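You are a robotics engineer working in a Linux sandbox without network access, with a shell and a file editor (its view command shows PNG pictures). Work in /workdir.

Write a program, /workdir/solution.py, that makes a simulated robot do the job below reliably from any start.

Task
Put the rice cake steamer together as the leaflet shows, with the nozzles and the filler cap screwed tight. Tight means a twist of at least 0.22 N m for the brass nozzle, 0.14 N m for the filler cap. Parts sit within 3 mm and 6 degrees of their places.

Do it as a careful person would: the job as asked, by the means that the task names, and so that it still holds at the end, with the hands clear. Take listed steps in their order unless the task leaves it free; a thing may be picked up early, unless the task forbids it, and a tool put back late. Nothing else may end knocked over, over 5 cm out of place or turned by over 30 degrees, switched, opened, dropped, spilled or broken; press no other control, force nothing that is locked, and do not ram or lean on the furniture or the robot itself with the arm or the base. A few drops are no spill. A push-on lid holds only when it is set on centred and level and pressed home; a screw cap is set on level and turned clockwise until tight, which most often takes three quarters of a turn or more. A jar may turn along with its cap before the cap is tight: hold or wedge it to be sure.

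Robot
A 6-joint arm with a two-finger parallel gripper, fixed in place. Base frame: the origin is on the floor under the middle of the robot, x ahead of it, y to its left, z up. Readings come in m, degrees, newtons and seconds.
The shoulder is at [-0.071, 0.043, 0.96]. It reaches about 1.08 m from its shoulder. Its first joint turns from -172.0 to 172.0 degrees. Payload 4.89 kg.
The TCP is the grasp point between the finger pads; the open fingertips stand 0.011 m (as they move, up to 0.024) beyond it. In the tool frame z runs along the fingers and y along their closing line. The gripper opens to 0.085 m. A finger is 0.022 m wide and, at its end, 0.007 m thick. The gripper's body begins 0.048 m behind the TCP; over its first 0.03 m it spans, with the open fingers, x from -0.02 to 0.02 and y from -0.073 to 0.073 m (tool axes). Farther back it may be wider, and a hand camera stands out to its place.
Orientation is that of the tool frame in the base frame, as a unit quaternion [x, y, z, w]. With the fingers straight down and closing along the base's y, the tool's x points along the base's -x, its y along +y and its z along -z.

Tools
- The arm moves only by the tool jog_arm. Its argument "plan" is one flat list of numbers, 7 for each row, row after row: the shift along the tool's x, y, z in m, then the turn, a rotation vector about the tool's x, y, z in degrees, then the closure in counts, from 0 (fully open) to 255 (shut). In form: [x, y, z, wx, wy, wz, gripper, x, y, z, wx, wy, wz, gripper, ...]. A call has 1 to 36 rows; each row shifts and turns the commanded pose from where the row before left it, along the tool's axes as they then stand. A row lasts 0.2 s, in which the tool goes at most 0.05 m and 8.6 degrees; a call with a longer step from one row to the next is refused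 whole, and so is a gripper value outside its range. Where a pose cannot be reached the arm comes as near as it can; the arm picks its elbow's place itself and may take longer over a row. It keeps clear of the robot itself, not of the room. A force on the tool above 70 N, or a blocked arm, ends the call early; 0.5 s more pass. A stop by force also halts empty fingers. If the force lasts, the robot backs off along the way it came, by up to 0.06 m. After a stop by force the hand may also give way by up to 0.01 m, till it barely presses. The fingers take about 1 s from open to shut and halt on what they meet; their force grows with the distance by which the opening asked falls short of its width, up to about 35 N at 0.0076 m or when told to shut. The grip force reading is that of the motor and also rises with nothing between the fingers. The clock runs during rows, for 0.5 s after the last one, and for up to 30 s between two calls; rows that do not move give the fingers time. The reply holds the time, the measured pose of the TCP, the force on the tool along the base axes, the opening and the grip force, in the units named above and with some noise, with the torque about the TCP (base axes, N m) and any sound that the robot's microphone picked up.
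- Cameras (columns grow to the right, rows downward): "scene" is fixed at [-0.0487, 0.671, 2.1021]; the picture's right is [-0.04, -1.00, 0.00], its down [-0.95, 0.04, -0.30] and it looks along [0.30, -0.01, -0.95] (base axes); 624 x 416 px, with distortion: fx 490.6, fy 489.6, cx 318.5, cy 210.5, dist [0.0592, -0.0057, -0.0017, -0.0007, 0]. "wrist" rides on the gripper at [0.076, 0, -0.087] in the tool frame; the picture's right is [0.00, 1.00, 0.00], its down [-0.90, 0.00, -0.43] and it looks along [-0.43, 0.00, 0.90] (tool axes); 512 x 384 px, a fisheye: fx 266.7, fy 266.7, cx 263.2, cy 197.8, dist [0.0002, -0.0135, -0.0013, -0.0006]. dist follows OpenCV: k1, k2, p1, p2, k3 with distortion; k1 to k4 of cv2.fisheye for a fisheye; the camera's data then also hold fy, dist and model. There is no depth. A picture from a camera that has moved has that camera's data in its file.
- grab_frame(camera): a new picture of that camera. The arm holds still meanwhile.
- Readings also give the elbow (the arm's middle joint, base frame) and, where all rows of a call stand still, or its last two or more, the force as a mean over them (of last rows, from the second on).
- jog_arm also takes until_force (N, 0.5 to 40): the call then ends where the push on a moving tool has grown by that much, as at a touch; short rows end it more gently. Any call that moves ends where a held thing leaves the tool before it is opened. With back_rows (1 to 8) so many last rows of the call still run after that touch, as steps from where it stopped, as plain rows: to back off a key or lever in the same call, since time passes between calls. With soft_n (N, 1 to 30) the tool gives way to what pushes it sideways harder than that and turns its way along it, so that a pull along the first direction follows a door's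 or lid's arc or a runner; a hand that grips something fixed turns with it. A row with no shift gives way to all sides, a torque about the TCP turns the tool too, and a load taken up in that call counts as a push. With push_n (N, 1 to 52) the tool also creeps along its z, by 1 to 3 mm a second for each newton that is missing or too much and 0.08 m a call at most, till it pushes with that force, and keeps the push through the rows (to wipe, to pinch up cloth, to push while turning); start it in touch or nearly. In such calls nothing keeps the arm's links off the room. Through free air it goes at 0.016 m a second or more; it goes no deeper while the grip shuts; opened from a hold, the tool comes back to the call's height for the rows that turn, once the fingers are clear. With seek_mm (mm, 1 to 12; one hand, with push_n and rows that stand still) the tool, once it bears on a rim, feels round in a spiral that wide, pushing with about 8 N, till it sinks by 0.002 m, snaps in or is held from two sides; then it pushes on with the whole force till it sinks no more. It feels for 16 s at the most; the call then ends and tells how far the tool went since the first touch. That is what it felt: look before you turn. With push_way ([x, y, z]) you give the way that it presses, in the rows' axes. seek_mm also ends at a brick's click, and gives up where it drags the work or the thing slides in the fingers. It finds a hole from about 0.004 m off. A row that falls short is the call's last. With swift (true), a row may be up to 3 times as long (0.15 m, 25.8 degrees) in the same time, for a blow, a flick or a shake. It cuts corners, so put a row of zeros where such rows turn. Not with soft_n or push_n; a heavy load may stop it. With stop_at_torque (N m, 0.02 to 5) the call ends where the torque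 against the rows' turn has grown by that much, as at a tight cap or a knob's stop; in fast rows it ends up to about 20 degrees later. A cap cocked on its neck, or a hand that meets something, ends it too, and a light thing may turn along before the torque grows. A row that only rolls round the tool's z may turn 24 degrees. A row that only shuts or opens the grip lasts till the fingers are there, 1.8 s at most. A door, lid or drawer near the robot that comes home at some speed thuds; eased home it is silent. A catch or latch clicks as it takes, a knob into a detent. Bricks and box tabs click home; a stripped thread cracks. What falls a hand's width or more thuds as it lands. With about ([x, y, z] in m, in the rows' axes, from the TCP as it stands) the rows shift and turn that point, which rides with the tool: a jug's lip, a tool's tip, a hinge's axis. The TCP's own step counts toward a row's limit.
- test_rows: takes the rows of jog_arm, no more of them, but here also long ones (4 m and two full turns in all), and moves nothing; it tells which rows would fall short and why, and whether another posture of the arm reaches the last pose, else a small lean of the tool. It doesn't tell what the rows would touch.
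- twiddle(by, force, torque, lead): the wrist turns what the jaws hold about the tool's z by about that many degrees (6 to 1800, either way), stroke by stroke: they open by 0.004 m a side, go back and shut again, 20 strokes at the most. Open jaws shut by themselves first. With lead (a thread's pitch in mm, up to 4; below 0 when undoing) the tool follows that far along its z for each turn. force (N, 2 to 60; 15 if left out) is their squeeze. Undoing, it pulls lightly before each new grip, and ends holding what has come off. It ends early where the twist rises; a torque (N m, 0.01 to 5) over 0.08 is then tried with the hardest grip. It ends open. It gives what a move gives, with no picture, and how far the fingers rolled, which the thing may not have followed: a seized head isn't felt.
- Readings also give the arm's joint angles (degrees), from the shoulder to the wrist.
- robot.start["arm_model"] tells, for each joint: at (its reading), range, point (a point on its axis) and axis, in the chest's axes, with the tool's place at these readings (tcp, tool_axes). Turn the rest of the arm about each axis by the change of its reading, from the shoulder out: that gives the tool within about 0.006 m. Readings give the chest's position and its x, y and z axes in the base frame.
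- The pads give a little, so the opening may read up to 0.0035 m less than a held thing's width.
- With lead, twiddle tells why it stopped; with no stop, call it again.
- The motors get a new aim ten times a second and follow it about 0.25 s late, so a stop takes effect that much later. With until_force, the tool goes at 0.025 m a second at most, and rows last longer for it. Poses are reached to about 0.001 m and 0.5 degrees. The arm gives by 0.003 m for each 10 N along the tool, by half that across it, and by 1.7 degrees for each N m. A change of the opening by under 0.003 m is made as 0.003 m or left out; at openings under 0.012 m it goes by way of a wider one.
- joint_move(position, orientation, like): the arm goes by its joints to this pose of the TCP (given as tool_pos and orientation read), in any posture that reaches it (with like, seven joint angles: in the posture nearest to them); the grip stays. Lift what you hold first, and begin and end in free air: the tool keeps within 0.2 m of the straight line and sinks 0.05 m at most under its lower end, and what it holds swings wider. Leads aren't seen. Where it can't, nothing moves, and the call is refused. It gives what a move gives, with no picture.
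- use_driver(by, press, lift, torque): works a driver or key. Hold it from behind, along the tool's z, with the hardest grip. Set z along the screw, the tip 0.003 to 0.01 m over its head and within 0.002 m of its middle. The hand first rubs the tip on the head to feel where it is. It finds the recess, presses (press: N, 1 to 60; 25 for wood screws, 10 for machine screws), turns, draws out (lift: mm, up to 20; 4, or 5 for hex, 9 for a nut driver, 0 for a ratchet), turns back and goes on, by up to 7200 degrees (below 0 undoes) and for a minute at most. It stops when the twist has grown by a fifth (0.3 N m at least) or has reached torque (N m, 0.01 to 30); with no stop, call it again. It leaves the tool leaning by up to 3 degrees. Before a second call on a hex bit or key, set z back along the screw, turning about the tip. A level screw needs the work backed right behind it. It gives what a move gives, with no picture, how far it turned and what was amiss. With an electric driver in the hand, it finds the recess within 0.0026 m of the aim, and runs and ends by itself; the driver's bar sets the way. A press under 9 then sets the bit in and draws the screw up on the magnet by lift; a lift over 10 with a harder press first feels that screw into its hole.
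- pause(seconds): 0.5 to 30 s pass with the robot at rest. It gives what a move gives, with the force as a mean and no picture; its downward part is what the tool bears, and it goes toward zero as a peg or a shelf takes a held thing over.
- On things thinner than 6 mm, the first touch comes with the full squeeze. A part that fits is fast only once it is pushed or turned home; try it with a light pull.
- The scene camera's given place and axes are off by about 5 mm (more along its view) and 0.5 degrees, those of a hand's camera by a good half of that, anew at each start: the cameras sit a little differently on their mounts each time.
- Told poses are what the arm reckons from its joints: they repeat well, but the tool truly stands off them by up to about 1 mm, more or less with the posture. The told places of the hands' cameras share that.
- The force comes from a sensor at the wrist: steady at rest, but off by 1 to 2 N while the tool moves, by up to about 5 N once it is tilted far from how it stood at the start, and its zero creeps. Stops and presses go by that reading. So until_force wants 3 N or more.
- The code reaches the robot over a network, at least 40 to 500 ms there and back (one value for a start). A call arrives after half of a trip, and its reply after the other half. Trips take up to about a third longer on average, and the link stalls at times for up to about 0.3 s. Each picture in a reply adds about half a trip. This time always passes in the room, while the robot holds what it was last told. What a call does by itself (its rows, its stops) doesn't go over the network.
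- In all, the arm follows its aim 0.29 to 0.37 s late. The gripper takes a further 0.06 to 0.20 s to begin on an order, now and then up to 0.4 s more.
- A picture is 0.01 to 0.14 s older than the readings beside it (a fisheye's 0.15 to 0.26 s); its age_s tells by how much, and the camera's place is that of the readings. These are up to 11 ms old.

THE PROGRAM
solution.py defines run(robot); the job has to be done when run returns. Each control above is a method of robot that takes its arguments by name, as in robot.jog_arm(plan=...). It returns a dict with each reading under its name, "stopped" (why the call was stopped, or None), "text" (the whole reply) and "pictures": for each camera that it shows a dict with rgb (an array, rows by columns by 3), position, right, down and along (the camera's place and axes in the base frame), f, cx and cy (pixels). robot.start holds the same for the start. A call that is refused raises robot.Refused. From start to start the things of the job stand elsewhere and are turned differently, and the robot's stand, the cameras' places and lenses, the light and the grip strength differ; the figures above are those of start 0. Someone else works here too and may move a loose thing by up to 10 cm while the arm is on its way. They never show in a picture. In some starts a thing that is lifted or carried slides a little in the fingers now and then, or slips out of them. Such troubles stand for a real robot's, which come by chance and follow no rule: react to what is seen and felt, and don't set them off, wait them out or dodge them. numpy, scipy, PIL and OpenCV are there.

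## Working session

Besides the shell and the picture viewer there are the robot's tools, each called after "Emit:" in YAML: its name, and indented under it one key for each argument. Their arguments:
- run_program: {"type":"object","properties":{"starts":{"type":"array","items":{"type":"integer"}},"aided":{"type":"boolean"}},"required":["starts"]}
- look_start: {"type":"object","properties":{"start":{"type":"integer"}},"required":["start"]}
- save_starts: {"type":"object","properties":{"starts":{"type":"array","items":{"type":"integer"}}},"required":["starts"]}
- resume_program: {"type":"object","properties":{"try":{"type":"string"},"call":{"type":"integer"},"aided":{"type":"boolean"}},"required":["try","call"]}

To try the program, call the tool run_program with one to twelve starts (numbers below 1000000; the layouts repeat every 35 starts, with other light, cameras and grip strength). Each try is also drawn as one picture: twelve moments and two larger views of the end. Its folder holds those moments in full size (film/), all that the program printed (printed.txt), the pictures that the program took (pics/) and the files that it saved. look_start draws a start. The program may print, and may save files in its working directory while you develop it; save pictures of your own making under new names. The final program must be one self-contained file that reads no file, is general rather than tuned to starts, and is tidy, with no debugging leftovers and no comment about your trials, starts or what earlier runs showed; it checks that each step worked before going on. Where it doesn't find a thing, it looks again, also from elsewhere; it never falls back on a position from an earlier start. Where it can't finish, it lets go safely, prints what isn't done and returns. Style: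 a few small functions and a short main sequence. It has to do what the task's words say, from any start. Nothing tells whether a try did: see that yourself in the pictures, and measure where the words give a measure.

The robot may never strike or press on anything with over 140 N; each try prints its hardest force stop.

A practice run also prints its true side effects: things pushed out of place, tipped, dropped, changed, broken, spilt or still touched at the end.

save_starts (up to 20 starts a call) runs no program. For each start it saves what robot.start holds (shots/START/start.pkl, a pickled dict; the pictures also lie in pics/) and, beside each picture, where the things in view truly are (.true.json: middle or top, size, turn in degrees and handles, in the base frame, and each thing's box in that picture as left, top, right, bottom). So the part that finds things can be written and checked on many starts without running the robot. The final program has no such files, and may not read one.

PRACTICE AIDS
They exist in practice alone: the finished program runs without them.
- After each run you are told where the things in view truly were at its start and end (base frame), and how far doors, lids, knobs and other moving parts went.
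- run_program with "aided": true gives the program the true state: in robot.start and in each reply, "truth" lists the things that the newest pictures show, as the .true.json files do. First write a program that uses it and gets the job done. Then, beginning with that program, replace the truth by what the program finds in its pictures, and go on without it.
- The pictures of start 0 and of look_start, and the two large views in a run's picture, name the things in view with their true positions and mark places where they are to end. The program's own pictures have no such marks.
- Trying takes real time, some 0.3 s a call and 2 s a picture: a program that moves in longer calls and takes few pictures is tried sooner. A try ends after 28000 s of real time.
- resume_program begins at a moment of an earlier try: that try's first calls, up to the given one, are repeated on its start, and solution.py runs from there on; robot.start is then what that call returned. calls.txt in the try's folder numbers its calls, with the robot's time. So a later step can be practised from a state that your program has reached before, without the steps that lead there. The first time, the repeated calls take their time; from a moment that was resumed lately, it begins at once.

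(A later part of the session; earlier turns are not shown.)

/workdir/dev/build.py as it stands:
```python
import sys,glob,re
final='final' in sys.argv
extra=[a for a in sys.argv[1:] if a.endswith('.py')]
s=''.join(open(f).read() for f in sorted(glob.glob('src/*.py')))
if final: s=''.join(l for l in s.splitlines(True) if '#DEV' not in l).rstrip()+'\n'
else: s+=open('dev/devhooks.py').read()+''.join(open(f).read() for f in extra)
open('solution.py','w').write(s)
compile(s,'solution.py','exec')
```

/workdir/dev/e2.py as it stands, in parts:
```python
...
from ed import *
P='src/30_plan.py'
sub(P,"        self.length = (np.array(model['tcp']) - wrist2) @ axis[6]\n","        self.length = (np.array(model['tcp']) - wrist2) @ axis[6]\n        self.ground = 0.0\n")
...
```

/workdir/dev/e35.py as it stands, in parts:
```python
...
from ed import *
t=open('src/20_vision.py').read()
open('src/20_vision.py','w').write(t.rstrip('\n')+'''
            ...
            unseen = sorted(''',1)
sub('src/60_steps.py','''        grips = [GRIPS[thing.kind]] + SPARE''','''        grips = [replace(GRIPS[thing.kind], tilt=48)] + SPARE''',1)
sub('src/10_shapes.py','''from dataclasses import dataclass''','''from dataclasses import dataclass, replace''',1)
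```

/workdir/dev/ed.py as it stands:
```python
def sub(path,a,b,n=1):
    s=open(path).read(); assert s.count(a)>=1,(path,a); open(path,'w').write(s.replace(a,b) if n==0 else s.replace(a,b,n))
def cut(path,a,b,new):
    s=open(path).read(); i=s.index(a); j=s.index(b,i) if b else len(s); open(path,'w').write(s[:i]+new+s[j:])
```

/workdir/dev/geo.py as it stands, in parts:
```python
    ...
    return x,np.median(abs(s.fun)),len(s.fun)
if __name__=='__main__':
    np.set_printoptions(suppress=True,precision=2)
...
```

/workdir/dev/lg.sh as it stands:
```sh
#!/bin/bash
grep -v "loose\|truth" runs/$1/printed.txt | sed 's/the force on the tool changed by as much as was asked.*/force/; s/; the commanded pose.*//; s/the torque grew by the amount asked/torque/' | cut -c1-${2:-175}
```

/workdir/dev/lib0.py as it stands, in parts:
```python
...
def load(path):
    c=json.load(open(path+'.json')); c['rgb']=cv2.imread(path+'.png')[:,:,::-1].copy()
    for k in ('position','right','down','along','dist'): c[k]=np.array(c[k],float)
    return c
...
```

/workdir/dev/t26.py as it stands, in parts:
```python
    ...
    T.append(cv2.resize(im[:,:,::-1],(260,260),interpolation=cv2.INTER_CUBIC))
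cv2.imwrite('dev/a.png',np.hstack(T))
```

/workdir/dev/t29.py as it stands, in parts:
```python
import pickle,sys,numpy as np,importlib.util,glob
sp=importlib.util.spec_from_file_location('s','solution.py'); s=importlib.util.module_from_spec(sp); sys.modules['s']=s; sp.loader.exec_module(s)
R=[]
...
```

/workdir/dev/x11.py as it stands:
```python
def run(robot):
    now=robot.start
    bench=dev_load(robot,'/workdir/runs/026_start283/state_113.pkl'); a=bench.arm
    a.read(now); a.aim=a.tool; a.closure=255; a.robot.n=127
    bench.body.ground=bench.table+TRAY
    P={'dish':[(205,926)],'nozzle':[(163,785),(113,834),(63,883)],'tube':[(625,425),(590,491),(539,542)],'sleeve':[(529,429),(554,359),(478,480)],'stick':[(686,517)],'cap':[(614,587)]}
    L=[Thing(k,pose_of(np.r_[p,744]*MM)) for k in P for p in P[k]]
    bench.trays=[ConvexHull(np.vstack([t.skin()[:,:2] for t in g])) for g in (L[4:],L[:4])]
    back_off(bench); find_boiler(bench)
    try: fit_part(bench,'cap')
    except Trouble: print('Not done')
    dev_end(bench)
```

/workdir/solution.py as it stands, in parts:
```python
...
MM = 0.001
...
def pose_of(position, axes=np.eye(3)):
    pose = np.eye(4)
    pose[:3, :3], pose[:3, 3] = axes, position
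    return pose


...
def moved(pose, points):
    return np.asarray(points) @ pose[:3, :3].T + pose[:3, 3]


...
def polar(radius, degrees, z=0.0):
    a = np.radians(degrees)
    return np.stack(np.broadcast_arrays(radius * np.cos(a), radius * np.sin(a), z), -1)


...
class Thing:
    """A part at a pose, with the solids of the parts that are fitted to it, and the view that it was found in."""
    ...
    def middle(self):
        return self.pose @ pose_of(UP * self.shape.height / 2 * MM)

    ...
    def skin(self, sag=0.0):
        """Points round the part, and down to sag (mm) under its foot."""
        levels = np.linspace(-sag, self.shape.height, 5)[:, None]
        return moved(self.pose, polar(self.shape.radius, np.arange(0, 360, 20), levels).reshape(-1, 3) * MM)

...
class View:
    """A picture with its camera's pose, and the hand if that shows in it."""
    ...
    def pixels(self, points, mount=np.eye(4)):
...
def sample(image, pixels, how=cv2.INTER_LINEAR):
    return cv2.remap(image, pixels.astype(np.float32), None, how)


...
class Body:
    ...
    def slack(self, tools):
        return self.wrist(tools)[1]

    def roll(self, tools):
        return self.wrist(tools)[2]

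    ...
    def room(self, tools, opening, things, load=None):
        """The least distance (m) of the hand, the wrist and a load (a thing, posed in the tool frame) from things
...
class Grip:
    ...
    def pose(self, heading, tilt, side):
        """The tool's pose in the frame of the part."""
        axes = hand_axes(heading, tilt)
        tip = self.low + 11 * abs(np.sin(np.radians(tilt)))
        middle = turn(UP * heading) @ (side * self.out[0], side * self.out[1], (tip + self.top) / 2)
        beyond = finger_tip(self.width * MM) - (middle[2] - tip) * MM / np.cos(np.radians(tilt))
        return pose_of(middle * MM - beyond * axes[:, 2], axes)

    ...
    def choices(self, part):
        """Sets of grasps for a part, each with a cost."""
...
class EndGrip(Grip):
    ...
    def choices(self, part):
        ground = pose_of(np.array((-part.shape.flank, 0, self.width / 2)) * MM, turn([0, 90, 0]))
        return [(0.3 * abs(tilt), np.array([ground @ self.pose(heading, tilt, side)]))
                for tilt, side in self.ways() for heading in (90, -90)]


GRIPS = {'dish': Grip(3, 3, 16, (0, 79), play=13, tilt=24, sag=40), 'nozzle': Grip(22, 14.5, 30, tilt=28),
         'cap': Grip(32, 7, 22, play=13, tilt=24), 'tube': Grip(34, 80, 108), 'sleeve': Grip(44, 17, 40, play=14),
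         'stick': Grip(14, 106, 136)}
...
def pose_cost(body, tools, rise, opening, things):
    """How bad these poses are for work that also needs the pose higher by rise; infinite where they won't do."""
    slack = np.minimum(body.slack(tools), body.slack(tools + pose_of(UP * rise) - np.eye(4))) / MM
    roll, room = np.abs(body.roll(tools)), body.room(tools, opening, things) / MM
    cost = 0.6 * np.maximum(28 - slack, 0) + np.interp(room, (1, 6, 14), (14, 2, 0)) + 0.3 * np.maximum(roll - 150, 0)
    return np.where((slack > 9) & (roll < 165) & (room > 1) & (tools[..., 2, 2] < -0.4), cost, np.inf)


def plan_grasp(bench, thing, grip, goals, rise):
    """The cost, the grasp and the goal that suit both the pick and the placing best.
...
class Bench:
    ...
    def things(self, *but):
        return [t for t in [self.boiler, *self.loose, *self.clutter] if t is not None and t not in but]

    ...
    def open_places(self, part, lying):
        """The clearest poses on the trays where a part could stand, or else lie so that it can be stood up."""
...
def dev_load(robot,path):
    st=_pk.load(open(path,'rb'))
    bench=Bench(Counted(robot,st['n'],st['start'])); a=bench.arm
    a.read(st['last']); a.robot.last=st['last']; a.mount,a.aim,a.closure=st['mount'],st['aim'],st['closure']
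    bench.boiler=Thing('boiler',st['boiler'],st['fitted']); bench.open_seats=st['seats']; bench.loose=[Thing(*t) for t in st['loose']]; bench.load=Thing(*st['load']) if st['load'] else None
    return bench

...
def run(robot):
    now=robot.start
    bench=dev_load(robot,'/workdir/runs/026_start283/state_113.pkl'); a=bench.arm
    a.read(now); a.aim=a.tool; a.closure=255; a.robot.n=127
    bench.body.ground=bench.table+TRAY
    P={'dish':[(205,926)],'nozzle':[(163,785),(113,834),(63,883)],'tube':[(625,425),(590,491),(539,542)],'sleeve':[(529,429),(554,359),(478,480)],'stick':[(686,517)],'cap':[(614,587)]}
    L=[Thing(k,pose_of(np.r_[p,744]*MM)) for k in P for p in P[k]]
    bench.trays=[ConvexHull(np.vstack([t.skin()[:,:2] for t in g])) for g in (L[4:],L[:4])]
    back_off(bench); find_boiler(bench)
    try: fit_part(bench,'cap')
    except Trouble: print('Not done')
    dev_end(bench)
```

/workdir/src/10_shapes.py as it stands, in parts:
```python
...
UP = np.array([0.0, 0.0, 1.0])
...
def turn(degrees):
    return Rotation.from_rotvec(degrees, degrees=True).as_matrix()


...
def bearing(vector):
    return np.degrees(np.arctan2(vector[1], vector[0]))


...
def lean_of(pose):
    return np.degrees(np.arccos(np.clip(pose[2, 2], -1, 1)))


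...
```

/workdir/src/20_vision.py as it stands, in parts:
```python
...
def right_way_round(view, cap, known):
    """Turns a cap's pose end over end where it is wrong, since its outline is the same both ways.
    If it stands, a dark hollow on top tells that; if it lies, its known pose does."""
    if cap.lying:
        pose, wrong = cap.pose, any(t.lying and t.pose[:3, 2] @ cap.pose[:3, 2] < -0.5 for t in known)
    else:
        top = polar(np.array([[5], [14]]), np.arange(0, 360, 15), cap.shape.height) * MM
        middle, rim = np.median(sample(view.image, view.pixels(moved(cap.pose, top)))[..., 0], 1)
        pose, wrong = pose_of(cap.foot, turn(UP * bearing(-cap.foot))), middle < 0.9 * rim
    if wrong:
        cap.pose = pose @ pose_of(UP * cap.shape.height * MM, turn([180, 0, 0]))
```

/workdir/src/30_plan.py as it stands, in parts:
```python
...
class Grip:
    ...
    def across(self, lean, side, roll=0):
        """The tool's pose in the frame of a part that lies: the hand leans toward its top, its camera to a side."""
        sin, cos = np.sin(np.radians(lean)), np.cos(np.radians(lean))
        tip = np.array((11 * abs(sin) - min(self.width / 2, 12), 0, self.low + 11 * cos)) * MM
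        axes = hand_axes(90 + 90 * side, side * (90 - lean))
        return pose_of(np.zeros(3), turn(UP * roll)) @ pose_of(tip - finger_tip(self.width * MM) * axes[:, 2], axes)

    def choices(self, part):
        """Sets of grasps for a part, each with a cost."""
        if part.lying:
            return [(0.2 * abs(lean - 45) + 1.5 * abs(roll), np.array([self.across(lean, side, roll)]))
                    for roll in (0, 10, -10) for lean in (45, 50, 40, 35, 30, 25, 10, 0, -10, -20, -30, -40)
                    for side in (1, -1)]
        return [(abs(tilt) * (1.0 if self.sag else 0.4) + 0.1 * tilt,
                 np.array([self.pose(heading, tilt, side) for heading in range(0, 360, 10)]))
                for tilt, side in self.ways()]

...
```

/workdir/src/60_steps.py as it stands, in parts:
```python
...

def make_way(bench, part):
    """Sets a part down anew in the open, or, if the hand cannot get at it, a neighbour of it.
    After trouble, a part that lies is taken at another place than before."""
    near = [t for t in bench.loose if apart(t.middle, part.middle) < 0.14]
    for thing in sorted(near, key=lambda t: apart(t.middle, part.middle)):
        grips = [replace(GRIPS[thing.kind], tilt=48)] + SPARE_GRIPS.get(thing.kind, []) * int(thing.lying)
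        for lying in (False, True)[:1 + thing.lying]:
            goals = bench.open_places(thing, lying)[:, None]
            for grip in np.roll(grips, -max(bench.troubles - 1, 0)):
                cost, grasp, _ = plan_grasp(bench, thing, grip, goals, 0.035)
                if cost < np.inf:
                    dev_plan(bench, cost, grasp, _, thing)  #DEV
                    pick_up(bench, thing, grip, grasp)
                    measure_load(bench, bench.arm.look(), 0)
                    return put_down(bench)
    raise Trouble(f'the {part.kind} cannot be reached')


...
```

View /workdir/runs/027_start283/v004_loose.jpg

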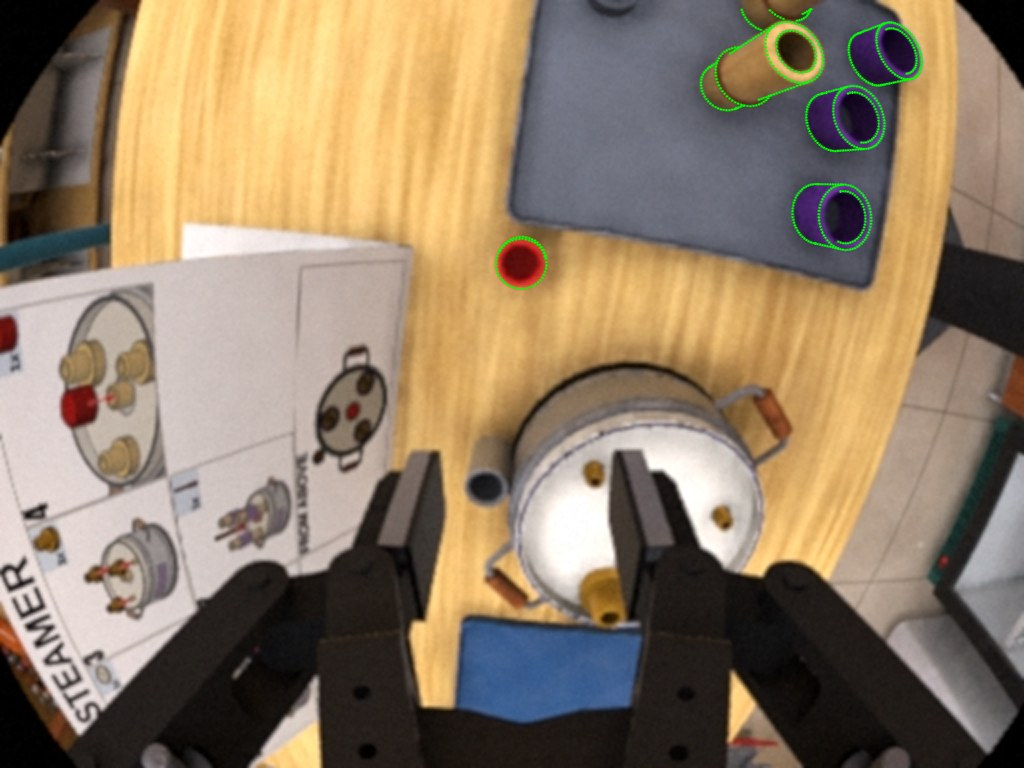

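```bash
cd /workdir; cat > dev/t30.py <<'EOF'
import pickle,sys,numpy as np,importlib.util,glob,time
sp=importlib.util.spec_from_file_location('s','solution.py'); s=importlib.util.module_from_spec(sp); sys.modules['s']=s; sp.loader.exec_module(s)
from dataclasses import replace
st=pickle.load(open('runs/026_start283/state_113.pkl','rb'))
class R: start=st['start']; Refused=Exception
bench=s.dev_load(R,'runs/026_start283/state_113.pkl'); MM=1e-3
bench.body.ground=bench.table+s.TRAY
P={'dish':[(205,926)],'nozzle':[(163,785),(113,834),(63,883)],'tube':[(625,425),(590,491),(539,542)],'sleeve':[(529,429),(554,359),(478,480)],'stick':[(686,517)],'cap':[(614,587)]}
L=[s.Thing(k,s.pose_of(np.r_[p,744]*MM)) for k in P for p in P[k]]
bench.trays=[s.ConvexHull(np.vstack([t.skin()[:,:2] for t in g])) for g in (L[4:],L[:4])]
d=pickle.load(open('runs/027_start283/v001_loose.pkl','rb'))
bench.loose=[s.Thing(*x) for x in d['things']]
cap=[t for t in bench.loose if t.kind=='cap'][0]; print(cap.pose)
grip=replace(s.GRIPS['cap'],tilt=48); body=bench.body; op=(grip.width+grip.play)*MM
if __name__=='__main__':
  for cost,G in grip.choices(cap):
    T=cap.pose@G
    if T[0,2,2]<-0.3: print(round(cost,1),'z',T[0,2,2].round(2),'slack',(body.slack(T)*1e3).round(),'roll',body.roll(T).round(),'room',(body.room(T,op,bench.things(cap))*1e3).round(1),(body.room(T,op,[])*1e3).round(1),s.pose_cost(body,T,0.05,op,bench.things(cap)))
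  for lying in (False,True):
    goals=bench.open_places(cap,lying)[:,None]; print(len(goals), s.plan_grasp(bench,cap,grip,goals,0.035)[0])
EOF
python3 dev/t30.py
```

```text
[[-0.6451 -0.7641 -0.      0.5719]
 [-0.7641  0.6451  0.      0.6774]
 [ 0.      0.     -1.      0.7658]
 [ 0.      0.      0.      1.    ]]
13.0 z -0.34 slack [218.] roll [-3.] room [-73.5] [-73.5] [inf]
13.0 z -0.34 slack [218.] roll [177.] room [-73.5] [-73.5] [inf]
15.0 z -0.5 slack [232.] roll [-4.] room [-33.2] [-33.2] [inf]
15.0 z -0.5 slack [232.] roll [176.] room [-23.3] [-23.3] [inf]
17.0 z -0.64 slack [233.] roll [-5.] room [-6.8] [-6.8] [inf]
17.0 z -0.64 slack [233.] roll [175.] room [-5.1] [21.5] [inf]
28.0 z -0.34 slack [210.] roll [2.] room [-73.6] [-73.6] [inf]
28.0 z -0.34 slack [210.] roll [-178.] room [-73.6] [-73.6] [inf]
30.0 z -0.5 slack [225.] roll [3.] room [-33.2] [-33.2] [inf]
30.0 z -0.5 slack [225.] roll [-177.] room [-23.4] [-23.4] [inf]
32.0 z -0.64 slack [227.] roll [3.] room [-11.3] [-6.8] [inf]
32.0 z -0.64 slack [227.] roll [-177.] room [-11.3] [21.5] [inf]
28.0 z -0.34 slack [219.] roll [-8.] room [-72.7] [-72.7] [inf]
28.0 z -0.34 slack [219.] roll [172.] room [-72.7] [-72.7] [inf]
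30.0 z -0.5 slack [233.] roll [-11.] room [-39.4] [-33.2] [inf]
30.0 z -0.5 slack [233.] roll [169.] room [-39.4] [-21.9] [inf]
32.0 z -0.64 slack [234.] roll [-14.] room [-22.5] [-6.8] [inf]
32.0 z -0.64 slack [234.] roll [166.] room [-22.5] [21.5] [inf]
360 inf
203 inf
```

```bash
cd /workdir; cat > dev/e36.py <<'EOF'
import sys; sys.path.insert(0,'dev')
from ed import sub
sub('src/20_vision.py','''        pose, wrong = cap.pose, any(t.lying and t.pose[:3, 2] @ cap.pose[:3, 2] < -0.5 for t in known)
''','''        wrong = any(45 < lean_of(t.pose) < 135 and t.pose[:3, 2] @ cap.pose[:3, 2] < -0.5 for t in known)
''',1)
sub('src/20_vision.py','''        pose, wrong = pose_of(cap.foot, turn(UP * bearing(-cap.foot))), middle < 0.9 * rim
''','''        wrong = middle < 0.9 * rim
''',1)
sub('src/20_vision.py','''        cap.pose = pose @ pose_of(''','''        cap.pose = cap.pose @ pose_of(''',1)
sub('src/60_steps.py','''def make_way(bench, part):''','''def roomy_side(bench, part):
    """The pose of a part that stands on its head, with its x toward where the hand has most room to lean."""
    poses = part.pose @ np.array([pose_of(np.zeros(3), turn(UP * yaw)) for yaw in range(0, 360, 10)])
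    tools = poses[:, None] @ np.array([GRIPS[part.kind].across(-40, side) for side in (1, -1)])
    return poses[pose_cost(bench.body, tools, 0.05, 0.06, bench.things(part)).min(1).argmin()]


def make_way(bench, part):''',1)
sub('src/60_steps.py','''        grips = [replace(GRIPS[thing.kind], tilt=48)]''','''        if lean_of(thing.pose) > 135:
            thing.pose = roomy_side(bench, thing)
        grips = [replace(GRIPS[thing.kind], tilt=48)]''',1)
EOF
python3 dev/e36.py; python3 dev/build.py dev/x11.py; cat > dev/t31.py <<'EOF'
import sys; sys.path.insert(0,'dev')
from t30 import *
poses = cap.pose @ np.array([s.pose_of(np.zeros(3), s.turn(s.UP * yaw)) for yaw in range(0, 360, 10)])
for lean in (-40,-45,-50):
  tools = poses[:, None] @ np.array([s.GRIPS['cap'].across(lean, side) for side in (1, -1)])
  c=s.pose_cost(bench.body, tools, 0.05, 0.06, bench.things(cap))
  print(lean,[(round(s.bearing(p[:3,0])),x.round(1).tolist()) for p,x in zip(poses,c) if np.isfinite(x).any()])
cap.pose=s.roomy_side(bench,cap); print(s.bearing(cap.pose[:3,0]))
for lying in (False,True):
    t=time.time(); goals=bench.open_places(cap,lying)[:,None]; r=s.plan_grasp(bench,cap,grip,goals,0.035); print(len(goals), r,time.time()-t)
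EOF
python3 dev/t31.py
```

```text
[[-0.6451 -0.7641 -0.      0.5719]
 [-0.7641  0.6451  0.      0.6774]
 [ 0.      0.     -1.      0.7658]
 [ 0.      0.      0.      1.    ]]
-40 [(-30, [inf, 6.4])]
-45 [(-30, [3.6, 1.7]), (-40, [1.9, 1.5]), (-70, [1.9, 1.0])]
-50 [(-30, [0.0, 0.0]), (-40, [0.0, 0.0]), (-50, [0.0, 0.0]), (-60, [0.0, 0.0]), (-70, [1.1, 0.0]), (-80, [inf, 9.9])]
-30.174482782393
360 (inf, None, None) 0.31339502334594727
203 (np.float64(25.476852190328252), array([[-0.6428,  0.    , -0.766 ,  0.0129],
       [ 0.    , -1.    ,  0.    ,  0.    ],
       [-0.766 ,  0.    ,  0.6428,  0.0005],
       [ 0.    ,  0.    ,  0.    ,  1.    ]]), array([[-0.    , -0.0976,  0.9952,  0.1341],
       [ 0.    , -0.9952, -0.0976,  0.8683],
       [ 1.    ,  0.    ,  0.    ,  0.7598],
       [ 0.    ,  0.    ,  0.    ,  1.    ]])) 1.684774398803711
```

```bash
cd /workdir; cat > dev/e37.py <<'EOF'
import sys; sys.path.insert(0,'dev')
from ed import sub
sub('src/60_steps.py','across(-40, side)','across(-45, side)',1)
sub('src/30_plan.py','(45, 50, 40, 35, 30, 25, 10, 0, -10, -20, -30, -40)','(45, 50, 40, 35, 30, 25, 10, 0, -10, -20, -30, -40, -45, -50)',1)
EOF
python3 dev/e37.py; python3 dev/build.py dev/x11.py; python3 dev/t31.py | tail -12; grep -n "for roll in (0, 10, -10)" src/30_plan.py | awk '{print length}'; grep -c "" runs/027_start283/calls.txt; sed -n 125,136p runs/027_start283/calls.txt
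```

```text
-40 [(-30, [inf, 6.4])]
-45 [(-30, [3.6, 1.7]), (-40, [1.9, 1.5]), (-70, [1.9, 1.0])]
-50 [(-30, [0.0, 0.0]), (-40, [0.0, 0.0]), (-50, [0.0, 0.0]), (-60, [0.0, 0.0]), (-70, [1.1, 0.0]), (-80, [inf, 9.9])]
-70.17448278239301
360 (inf, None, None) 0.30262017250061035
203 (np.float64(20.161855689031984), array([[ 0.7071,  0.    , -0.7071,  0.0122],
       [-0.    ,  1.    ,  0.    , -0.    ],
       [ 0.7071,  0.    ,  0.7071, -0.0017],
       [ 0.    ,  0.    ,  0.    ,  1.    ]]), array([[-0.    , -0.1322,  0.9912,  0.1541],
       [ 0.    , -0.9912, -0.1322,  0.7887],
       [ 1.    ,  0.    ,  0.    ,  0.7598],
       [ 0.    ,  0.    ,  0.    ,  1.    ]])) 1.1506054401397705
122
201
125 274.9 s jog_arm
126 276.9 s jog_arm
127 278.6 s jog_arm
128 279.9 s jog_arm
129 281.1 s jog_arm
130 283.2 s jog_arm
131 287.8 s jog_arm
132 287.9 s grab_frame
133 297.1 s jog_arm
134 298.4 s jog_arm
135 298.6 s grab_frame
136 326.7 s jog_arm
```

Emit:
resume_program:
  try: "026_start283"
  call: 127
  aided: true

```text
start 283: the program ran to its end; ended at 538 s after 95 calls; force stops 0; side effects: none; picture: runs/028_start283/film.png
truly, at the start (base frame, m): steamer boiler middle [0.403, 0.713, 0.788], turned -89.0 degrees; drip dish middle [0.205, 0.926, 0.752], turned -20.0 degrees; bamboo tube middle [0.54, 0.542, 0.799], turned -45.0 degrees; rattan sleeve middle [0.478, 0.481, 0.764], turned -45.0 degrees; bamboo tube middle [0.59, 0.491, 0.799], turned -5.0 degrees; rattan sleeve middle [0.529, 0.43, 0.764], turned -45.0 degrees; bamboo tube middle [0.624, 0.425, 0.799], turned 106.0 degrees; rattan sleeve middle [0.553, 0.36, 0.764], turned -45.0 degrees; push stick middle [0.686, 0.516, 0.813], turned -45.0 degrees; brass nozzle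 middle [0.064, 0.884, 0.76], turned -45.0 degrees; brass nozzle middle [0.113, 0.834, 0.76], turned -45.0 degrees; brass nozzle middle [0.163, 0.785, 0.76], turned -45.0 degrees; filler cap middle [0.615, 0.587, 0.755], turned -45.0 degrees
truly, at the end (base frame, m): steamer boiler middle [0.402, 0.713, 0.788], turned -89.0 degrees; drip dish middle [0.4, 0.713, 0.826], turned -89.0 degrees; bamboo tube middle [0.54, 0.542, 0.799], turned -45.0 degrees; rattan sleeve middle [0.478, 0.481, 0.764], turned -45.0 degrees; bamboo tube middle [0.59, 0.491, 0.799], turned -5.0 degrees; rattan sleeve middle [0.529, 0.43, 0.764], turned -45.0 degrees; bamboo tube middle [0.624, 0.425, 0.799], turned 105.0 degrees; rattan sleeve middle [0.553, 0.36, 0.764], turned -45.0 degrees; push stick middle [0.686, 0.516, 0.813], turned -45.0 degrees; brass nozzle middle [0.064, 0.884, 0.76], turned -45.0 degrees; brass nozzle middle [0.282, 0.71, 0.756], turned 168.0 degrees; brass nozzle middle [0.372, 0.759, 0.837], turned -90.0 degrees; filler cap middle [0.4, 0.713, 0.833], turned 3.0 degrees; leaflet middle [0.555, 0.949, 0.873], turned -48.0 degrees; drip dish tray middle [0.177, 0.898, 0.747], turned -45.0 degrees; bamboo tube tray middle [0.587, 0.488, 0.752], turned -45.0 degrees
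lt 1.2074182791366184e-06 grip 0
   shut t=531.3 p=[400.1 712.5 852.3] F=[0.9 0.8 0.8] T=[0.   0.05 0.  ] w=31.6 sq=21
 0.16 0.16 0.21   idle -0.00 t=534.6 p=[400.1 712.5 852.3] F=[-0.9 -0.2  0.5] T=[ 0.02 -0.12  0.21] w=31.6 sq=20
   twist 0.230
The cap is tight at 0.23 N m.
== saved cap done call 222 t=538 real=845 cpu=72
                                                                                                                                                                                                                                                                                                                                                                                                                                                                                                                                                                                                                                                                                                                                                                                                                                                                                                                                                                                                                                                                                                                                                                                                                                                                                                                                                                                                                                                                                                                                                                                                                                                                                                                                                                                                                                                                                                                                                                                                                                                                                                                                                          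                          
twists 0.23 left 9 real 845
t=332 something is in the way of the fingers
```

```bash
cd /workdir; dev/lg.sh 028_start283 190 | head -60
```

```text
boiler [0.3996 0.7129 0.7398] 0.8810153007507324
plan cap (570,680) cost 1.2 tilt 0 pick slack 103 roll -92 place slack 126 roll -97
   grip low 7
    pick cap q 0.74 moved [0.7 2.3 0.6] turn [0. 0. 0.] lean 18.3 err [-0.7  0.5 -0.7] tilt 180 [v2]
    askew cap q 0.83 moved [-0.8  4.7 -5. ] turn [ 7.3  3.  -0.4] lean 26.1 err [-1.7  1.6 -6.8] tilt 180 [v3]
   t=332.4 stopped in row 9: force
Trouble: something is in the way of the fingers
   TROUBLE call 139 t=332.4 p=[575.5 673.9 766.3] F=[ 0.1 -0.2  0.2] T=[0.   0.   0.05] w=44.9 sq=0
boiler [0.3994 0.7128 0.7398] 0.8900209665298462
plan cap (573,679) cost 36.2 tilt -45 pick slack 159 roll 106 place slack 113 roll 95
    pick cap q 0.85 moved [ 0.6 -0.7 -0.1] turn [ 0. -0. -0.] lean 180.0 err [ 0.2 -0.6  3.6] tilt 180 [v7]
    askew cap q 0.98 moved [ 0.4 -0.1 -6.4] turn [-0.3 -2.  -0. ] lean 178.0 err [ 0.4 -0.1 -2.6] tilt 180 [v8]
   t=366.8 stopped in row 17: force
   touched 2.5 t=366.8 p=[577.3 668.2 763.8] F=[ 0.  -0.7 -0.5] T=[0.17 0.   0.04] w=44.9 sq=0
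   shut t=369.1 p=[577.1 667.8 765.8] F=[ 0.3 -0.2 -0.8] T=[0.05 0.06 0.08] w=32.0 sq=21
   0.82/0.88/1.00/1.00/ held cap q 1.00 moved [ 0.8 -0.   1.5] turn [ 1.2  0.5 -0. ] lean 178.3 err [ 0.1  0.1 -1.2] tilt 180 [v9]
   t=383.0 stopped in row 15: force
   put down [0.1538 0.7886 0.7601] lean 90 off 0.4 t=383.0 p=[148.8 788.5 771.7] F=[-0.7  1.2  2.2] T=[-0.06  0.17 -0.1 ] w=31.6 sq=21
plan cap (153,789) cost 7.4 tilt -45 pick slack 118 roll 65 place slack 150 roll 58
    pick cap q 0.52 moved [ 0.6  0.9 -1.3] turn [-0. -0.  0.] lean 80.9 err [0.1 0.4 1.9] tilt 90 [v11]
    askew cap q 0.80 moved [2.3 0.6 2.1] turn [ 0.4  2.4 -0.6] lean 83.3 err [ 1.8 -0.1  5. ] tilt 90 [v12]
   shut t=426.2 p=[185.1 784.5 777.3] F=[-0.1 -0.9  0.7] T=[ 0.11 -0.03 -0.1 ] w=31.6 sq=21
   0.78/0.66/0.93/0.91/ held cap q 0.93 moved [0.6 0.2 1.7] turn [ 0.4  3.1 -0. ] lean 86.4 err [ 2.3 -0.1  6.5] tilt 90 [v13]
   t=435.4 stopped in row 13: force
   put down [0.1657 0.7874 0.7472] lean 0 off 3.4 t=435.4 p=[155.6 787.  777.8] F=[-0.5  0.8  2.4] T=[-0.06  0.15 -0.07] w=31.6 sq=21
plan cap (173,787) cost 1.9 tilt 0 pick slack 132 roll -138 place slack 126 roll -117
   grip low 7
    pick cap q 0.99 moved [-0.3 -0.   0.1] turn [0. 0. 0.] lean 0.0 err [ 0.2 -0.2 -0.2] tilt 0 [v15]
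   shut t=458.0 p=[172.8 786.9 774. ] F=[0.2 0.1 1.1] T=[-0.01  0.04 -0.01] w=32.0 sq=21
   0.99/0.99/0.99/0.99/ held cap q 0.99 moved [-0.3  0.1  0.1] turn [ 0. -0. -0.] lean 0.0 err [-0.   0.  -0.4] tilt 0 [v16]
    boiler boiler q 0.92 moved [ 0.6  0.2 -0. ] turn [ 0.   0.  -0.2] lean 0.0  [v17]
   1.00/1.00/1.00/1.00/ held cap q 1.00 moved [ 0.2 -0.  -0.1] turn [-0.1 -0.3  0. ] lean 0.4 err [ 0.4 -0.3 -0.5] tilt 0 [v18]
   off [ 0.1 -0.4 -0.6] [-0.   0.1  0.2]
   t=471.9 stopped in row 10: force
   down, short by 0.2 t=471.9 p=[400.9 712.6 858.1] F=[-0.5 -0.4  1.2] T=[ 0.09 -0.06  0.  ] w=32.0 sq=21
   first turn t=473.8 p=[400.8 711.7 857.8] F=[-0.3 -0.6  3.8] T=[0.   0.04 0.02] w=32.0 sq=21
    boiler boiler q 0.85 moved [ 0.  -0.6 -0. ] turn [0. 0. 0.] lean 0.0  [v19]
    check cap q 0.99 moved [ 0.1  0.  -0.7] turn [-0.3 -0.2  0. ] lean 0.4 err [ 0.1 -0.4 -1. ] tilt 0 [v20]
   stroke 328 tilt 1.2074182791366184e-06
   shut t=485.9 p=[400.1 712.9 857.3] F=[0.5 0.1 1.2] T=[-0.08  0.    0.01] w=32.0 sq=20
   stroke 328 turned 368 t=490.2 p=[399.9 712.9 855.5] F=[ 0.2 -0.6  1.1] T=[ 0.1   0.   -0.03] w=32.0 sq=21
   stroke 328 turned 696 t=501.8 p=[399.8 712.5 854.9] F=[0.5 0.5 0.2] T=[-0.1   0.12  0.03] w=31.6 sq=21
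   stroke 328 turned 1024 t=511.9 p=[400.  712.8 853.1] F=[0.6 0.2 0.6] T=[-0.02  0.1   0.02] w=31.6 sq=21
   t=521.2 stopped in row 9: torque
   stroke 43 turned 1067 t=521.2 p=[400.1 712.6 852.4] F=[-0.1 -0.6  0.5] T=[ 0.09  0.02 -0.17] w=31.3 sq=21
   wrench 328 tilt 1.2074182791366184e-06 grip 0
   shut t=531.3 p=[400.1 712.5 852.3] F=[0.9 0.8 0.8] T=[0.   0.05 0.  ] w=31.6 sq=21
 0.16 0.16 0.21   idle -0.00 t=534.6 p=[400.1 712.5 852.3] F=[-0.9 -0.2  0.5] T=[ 0.02 -0.12  0.21] w=31.6 sq=20
   twist 0.230
The cap is tight at 0.23 N m.
== saved cap done call 222 t=538 real=845 cpu=72
                                                                                                                                                                                              
twists 0.23 left 9 real 845
t=332 something is in the way of the fingers
```

View /workdir/runs/028_start283/film.png

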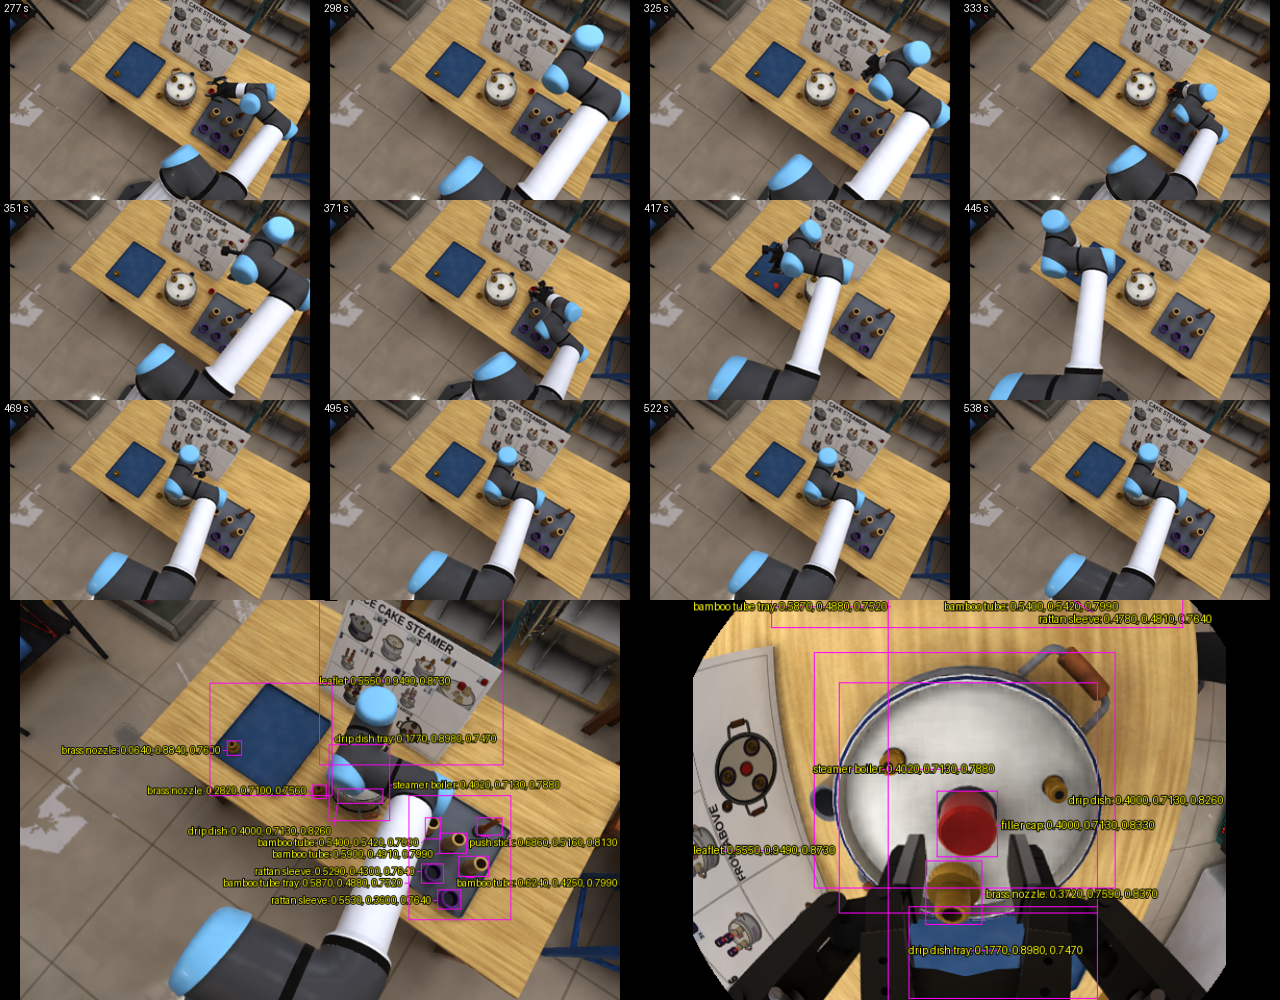

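```bash
cd /workdir; grep loose runs/028_start283/printed.txt | cut -c1-120; cat > dev/t32.py <<'EOF'
import pickle,sys,numpy as np,importlib.util,glob,cv2
sp=importlib.util.spec_from_file_location('s','solution.py'); s=importlib.util.module_from_spec(sp); sys.modules['s']=s; sp.loader.exec_module(s)
ims=[]
for f in sorted(glob.glob('runs/028_start283/v*.pkl'))[:16]:
    d=pickle.load(open(f,'rb')); C=[s.Thing(*x) for x in d['things'] if x[0]=='cap']
    if not C or d['tool'] is None: continue
    v=s.View(d['lens'],np.eye(4),d['tool'],d['opening']); v.pose=d['pose']; cap=C[0]
    top=s.polar(np.array([[5],[14]]),np.arange(0,360,15),22 if s.lean_of(cap.pose)<135 else 0)*1e-3
    m,r=np.median(s.sample(v.image,v.pixels(s.moved(cap.pose,top)))[...,0],1); print(f[-22:],round(s.lean_of(cap.pose)),round(float(m/r),2))
    im=cv2.imread(f.replace('.pkl','.jpg')); c=(v.pixels(cap.middle[:3,3])*2).astype(int); im=cv2.copyMakeBorder(im,100,100,100,100,0)
    ims.append(cv2.putText(cv2.resize(im[c[1]:c[1]+200,c[0]:c[0]+200],(300,300)),f[-22:-4].split('/')[-1],(4,20),0,0.6,(255,255,255),2))
ims+= [ims[0]*0]*(-len(ims)%4)
cv2.imwrite('dev/a.png',np.vstack([np.hstack(ims[i:i+4]) for i in range(0,len(ims),4)]))
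EOF
python3 dev/t32.py
```

```text
   loose no(280,712) no(63,884) ca(570,680 L18) tu(625,425) tu(539,542) tu(591,491) sl(478,479) sl(555,359) sl(530,429) 
   loose no(280,712) no(63,884) ca(573,679 L180) tu(541,542) tu(592,492) tu(625,425) sl(531,430) sl(479,481) sl(555,359)
   loose no(62,883) no(281,712) ca(153,789 L81) tu(541,542) tu(592,492) tu(625,425) sl(531,430) sl(479,481) sl(555,359) 
   loose no(281,712) no(62,884) ca(173,787) tu(541,542) tu(592,492) tu(625,425) sl(531,430) sl(479,481) sl(555,359) st(6
tart283/v001_loose.pkl 18 0.91
t283/v002_pick_cap.pkl 18 0.65
283/v003_askew_cap.pkl 26 1.03
tart283/v006_loose.pkl 180 0.76
t283/v007_pick_cap.pkl 180 0.74
283/v008_askew_cap.pkl 178 0.74
t283/v009_held_cap.pkl 178 0.82
tart283/v010_loose.pkl 81 1.22
t283/v011_pick_cap.pkl 81 1.17
283/v012_askew_cap.pkl 83 1.24
t283/v013_held_cap.pkl 86 1.03
tart283/v014_loose.pkl 0 1.09
t283/v015_pick_cap.pkl 0 1.08
t283/v016_held_cap.pkl 0 0.97
```

View /workdir/dev/a.png

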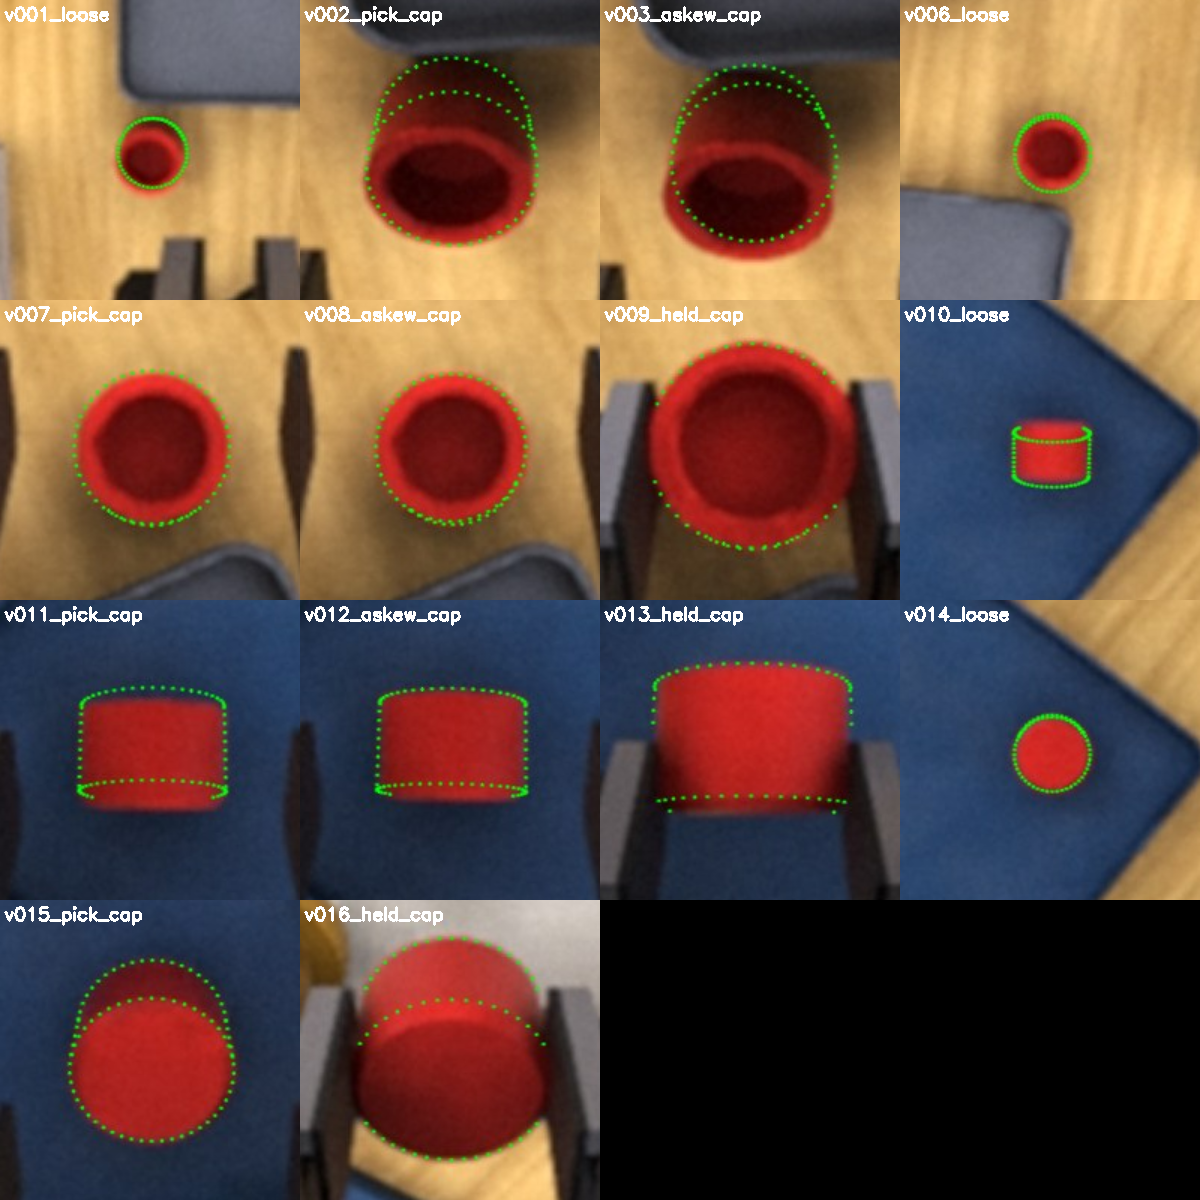

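```bash
cd /workdir; cat > dev/e38.py <<'EOF'
import sys; sys.path.insert(0,'dev')
from ed import sub
sub('src/20_vision.py','middle < 0.9 * rim','middle < 0.93 * rim',1)
sub('src/30_plan.py','''            return [(0.2 * abs(lean - 45) + 1.5 * abs(roll), np.array([self.across(lean, side, roll)]))
                    for roll in (0, 10, -10) for lean in (45, 50, 40, 35, 30, 25, 10, 0, -10, -20, -30, -40, -45, -50)
                    for side in (1, -1)]
''','''            leans = (45, 50, 40, 35, 30, 25, 10, 0, -10, -20, -30, -40, -45, -50)
            return [(0.2 * abs(lean - 45) + 1.5 * abs(roll), np.array([self.across(lean, side, roll)]))
                    for roll in (0, 10, -10) for lean in leans for side in (1, -1)]
''',1)
EOF
python3 dev/e38.py; python3 dev/build.py final; grep -n "dev_\|DEV" solution.py; awk 'length>120 {print FNR": "length}' solution.py; wc -l solution.py; python3 -m pyflakes solution.py 2>&1 | head; diff dev/final_1.py solution.py; cp solution.py dev/final_2.py; cp -r src dev/src_029; df -h /workdir | tail -1
```

```text
1318 solution.py
python3.13: No module named pyflakes
3c3
< from dataclasses import dataclass
---
> from dataclasses import dataclass, replace
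70c70
<     flank: the radius of the side that shows when it lies."""
---
>     flank: the radius of the side that shows when it lies. leans: how far from upright it may then be (degrees)."""
75a76
>     leans: tuple = (90,)
89c90
<                     [(12, 15, 'brass'), (31, 9, 'brass'), (32, 2, 'dark')], 18, 32, 12),
---
>                     [(12, 15, 'brass'), (31, 9, 'brass'), (32, 2, 'dark')], 18, 32, 12, (90, 111)),
157c158
< def laid(kind, place, heading):
---
> def laid(kind, place, heading, lean=90):
159c160
<     shape, axes = SHAPES[kind], turn(UP * (heading + 180)) @ turn([0, -90, 0])
---
>     shape, axes = SHAPES[kind], turn(UP * (heading + 180)) @ turn([0, -lean, 0])
463c464
<         groups += [[laid(kind, place, headings[number] + flip) for flip in (0, 180)]
---
>         groups += [[laid(kind, place, headings[number] + flip, lean) for flip in (0, 180) for lean in shape.leans]
468a470,482
> def right_way_round(view, cap, known):
>     """Turns a cap's pose end over end where it is wrong, since its outline is the same both ways.
>     If it stands, a dark hollow on top tells that; if it lies, its known pose does."""
>     if cap.lying:
>         wrong = any(45 < lean_of(t.pose) < 135 and t.pose[:3, 2] @ cap.pose[:3, 2] < -0.5 for t in known)
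>     else:
>         top = polar(np.array([[5], [14]]), np.arange(0, 360, 15), cap.shape.height) * MM
>         middle, rim = np.median(sample(view.image, view.pixels(moved(cap.pose, top)))[..., 0], 1)
>         wrong = middle < 0.93 * rim
>     if wrong:
>         cap.pose = cap.pose @ pose_of(UP * cap.shape.height * MM, turn([180, 0, 0]))
> 
> 
615a630
>             leans = (45, 50, 40, 35, 30, 25, 10, 0, -10, -20, -30, -40, -45, -50)
617,618c632
<                     for roll in (0, 10, -10) for lean in (45, 50, 40, 35, 30, 25, 10, 0, -10, -20, -30, -40)
<                     for side in (1, -1)]
---
>                     for roll in (0, 10, -10) for lean in leans for side in (1, -1)]
626a641,649
> class EndGrip(Grip):
>     """A hold on the two ends of a short part that lies, for where there is no room beside it."""
> 
>     def choices(self, part):
>         ground = pose_of(np.array((-part.shape.flank, 0, self.width / 2)) * MM, turn([0, 90, 0]))
>         return [(0.3 * abs(tilt), np.array([ground @ self.pose(heading, tilt, side)]))
>                 for tilt, side in self.ways() for heading in (90, -90)]
> 
> 
636c659,660
< SPARE_GRIPS = {'nozzle': [Grip(36, 3, 12)], 'tube': [Grip(34, 61, 89), Grip(34, 44, 72)],
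---
> SPARE_GRIPS = {'nozzle': [Grip(36, 3, 12), EndGrip(32, 2, 24, play=14)], 'cap': [EndGrip(22, 3, 30, play=14)],
>                'tube': [Grip(34, 61, 89), Grip(34, 44, 72)], 'sleeve': [EndGrip(40, 14, 44, play=14)],
839a864,865
>             if kind == 'cap' and found:
>                 right_way_round(view, found[0], known)
1043a1070,1076
> def roomy_side(bench, part):
>     """The pose of a part that stands on its head, with its x toward where the hand has most room to lean."""
>     poses = part.pose @ np.array([pose_of(np.zeros(3), turn(UP * yaw)) for yaw in range(0, 360, 10)])
>     tools = poses[:, None] @ np.array([GRIPS[part.kind].across(-45, side) for side in (1, -1)])
>     return poses[pose_cost(bench.body, tools, 0.05, 0.06, bench.things(part)).min(1).argmin()]
> 
> 
1049c1082,1084
<         grips = [GRIPS[thing.kind]] + SPARE_GRIPS.get(thing.kind, []) * int(thing.lying)
---
>         if lean_of(thing.pose) > 135:
>             thing.pose = roomy_side(bench, thing)
>         grips = [replace(GRIPS[thing.kind], tilt=48)] + SPARE_GRIPS.get(thing.kind, []) * int(thing.lying)
/dev/vda        252G  8.8G   73G  11% /
```

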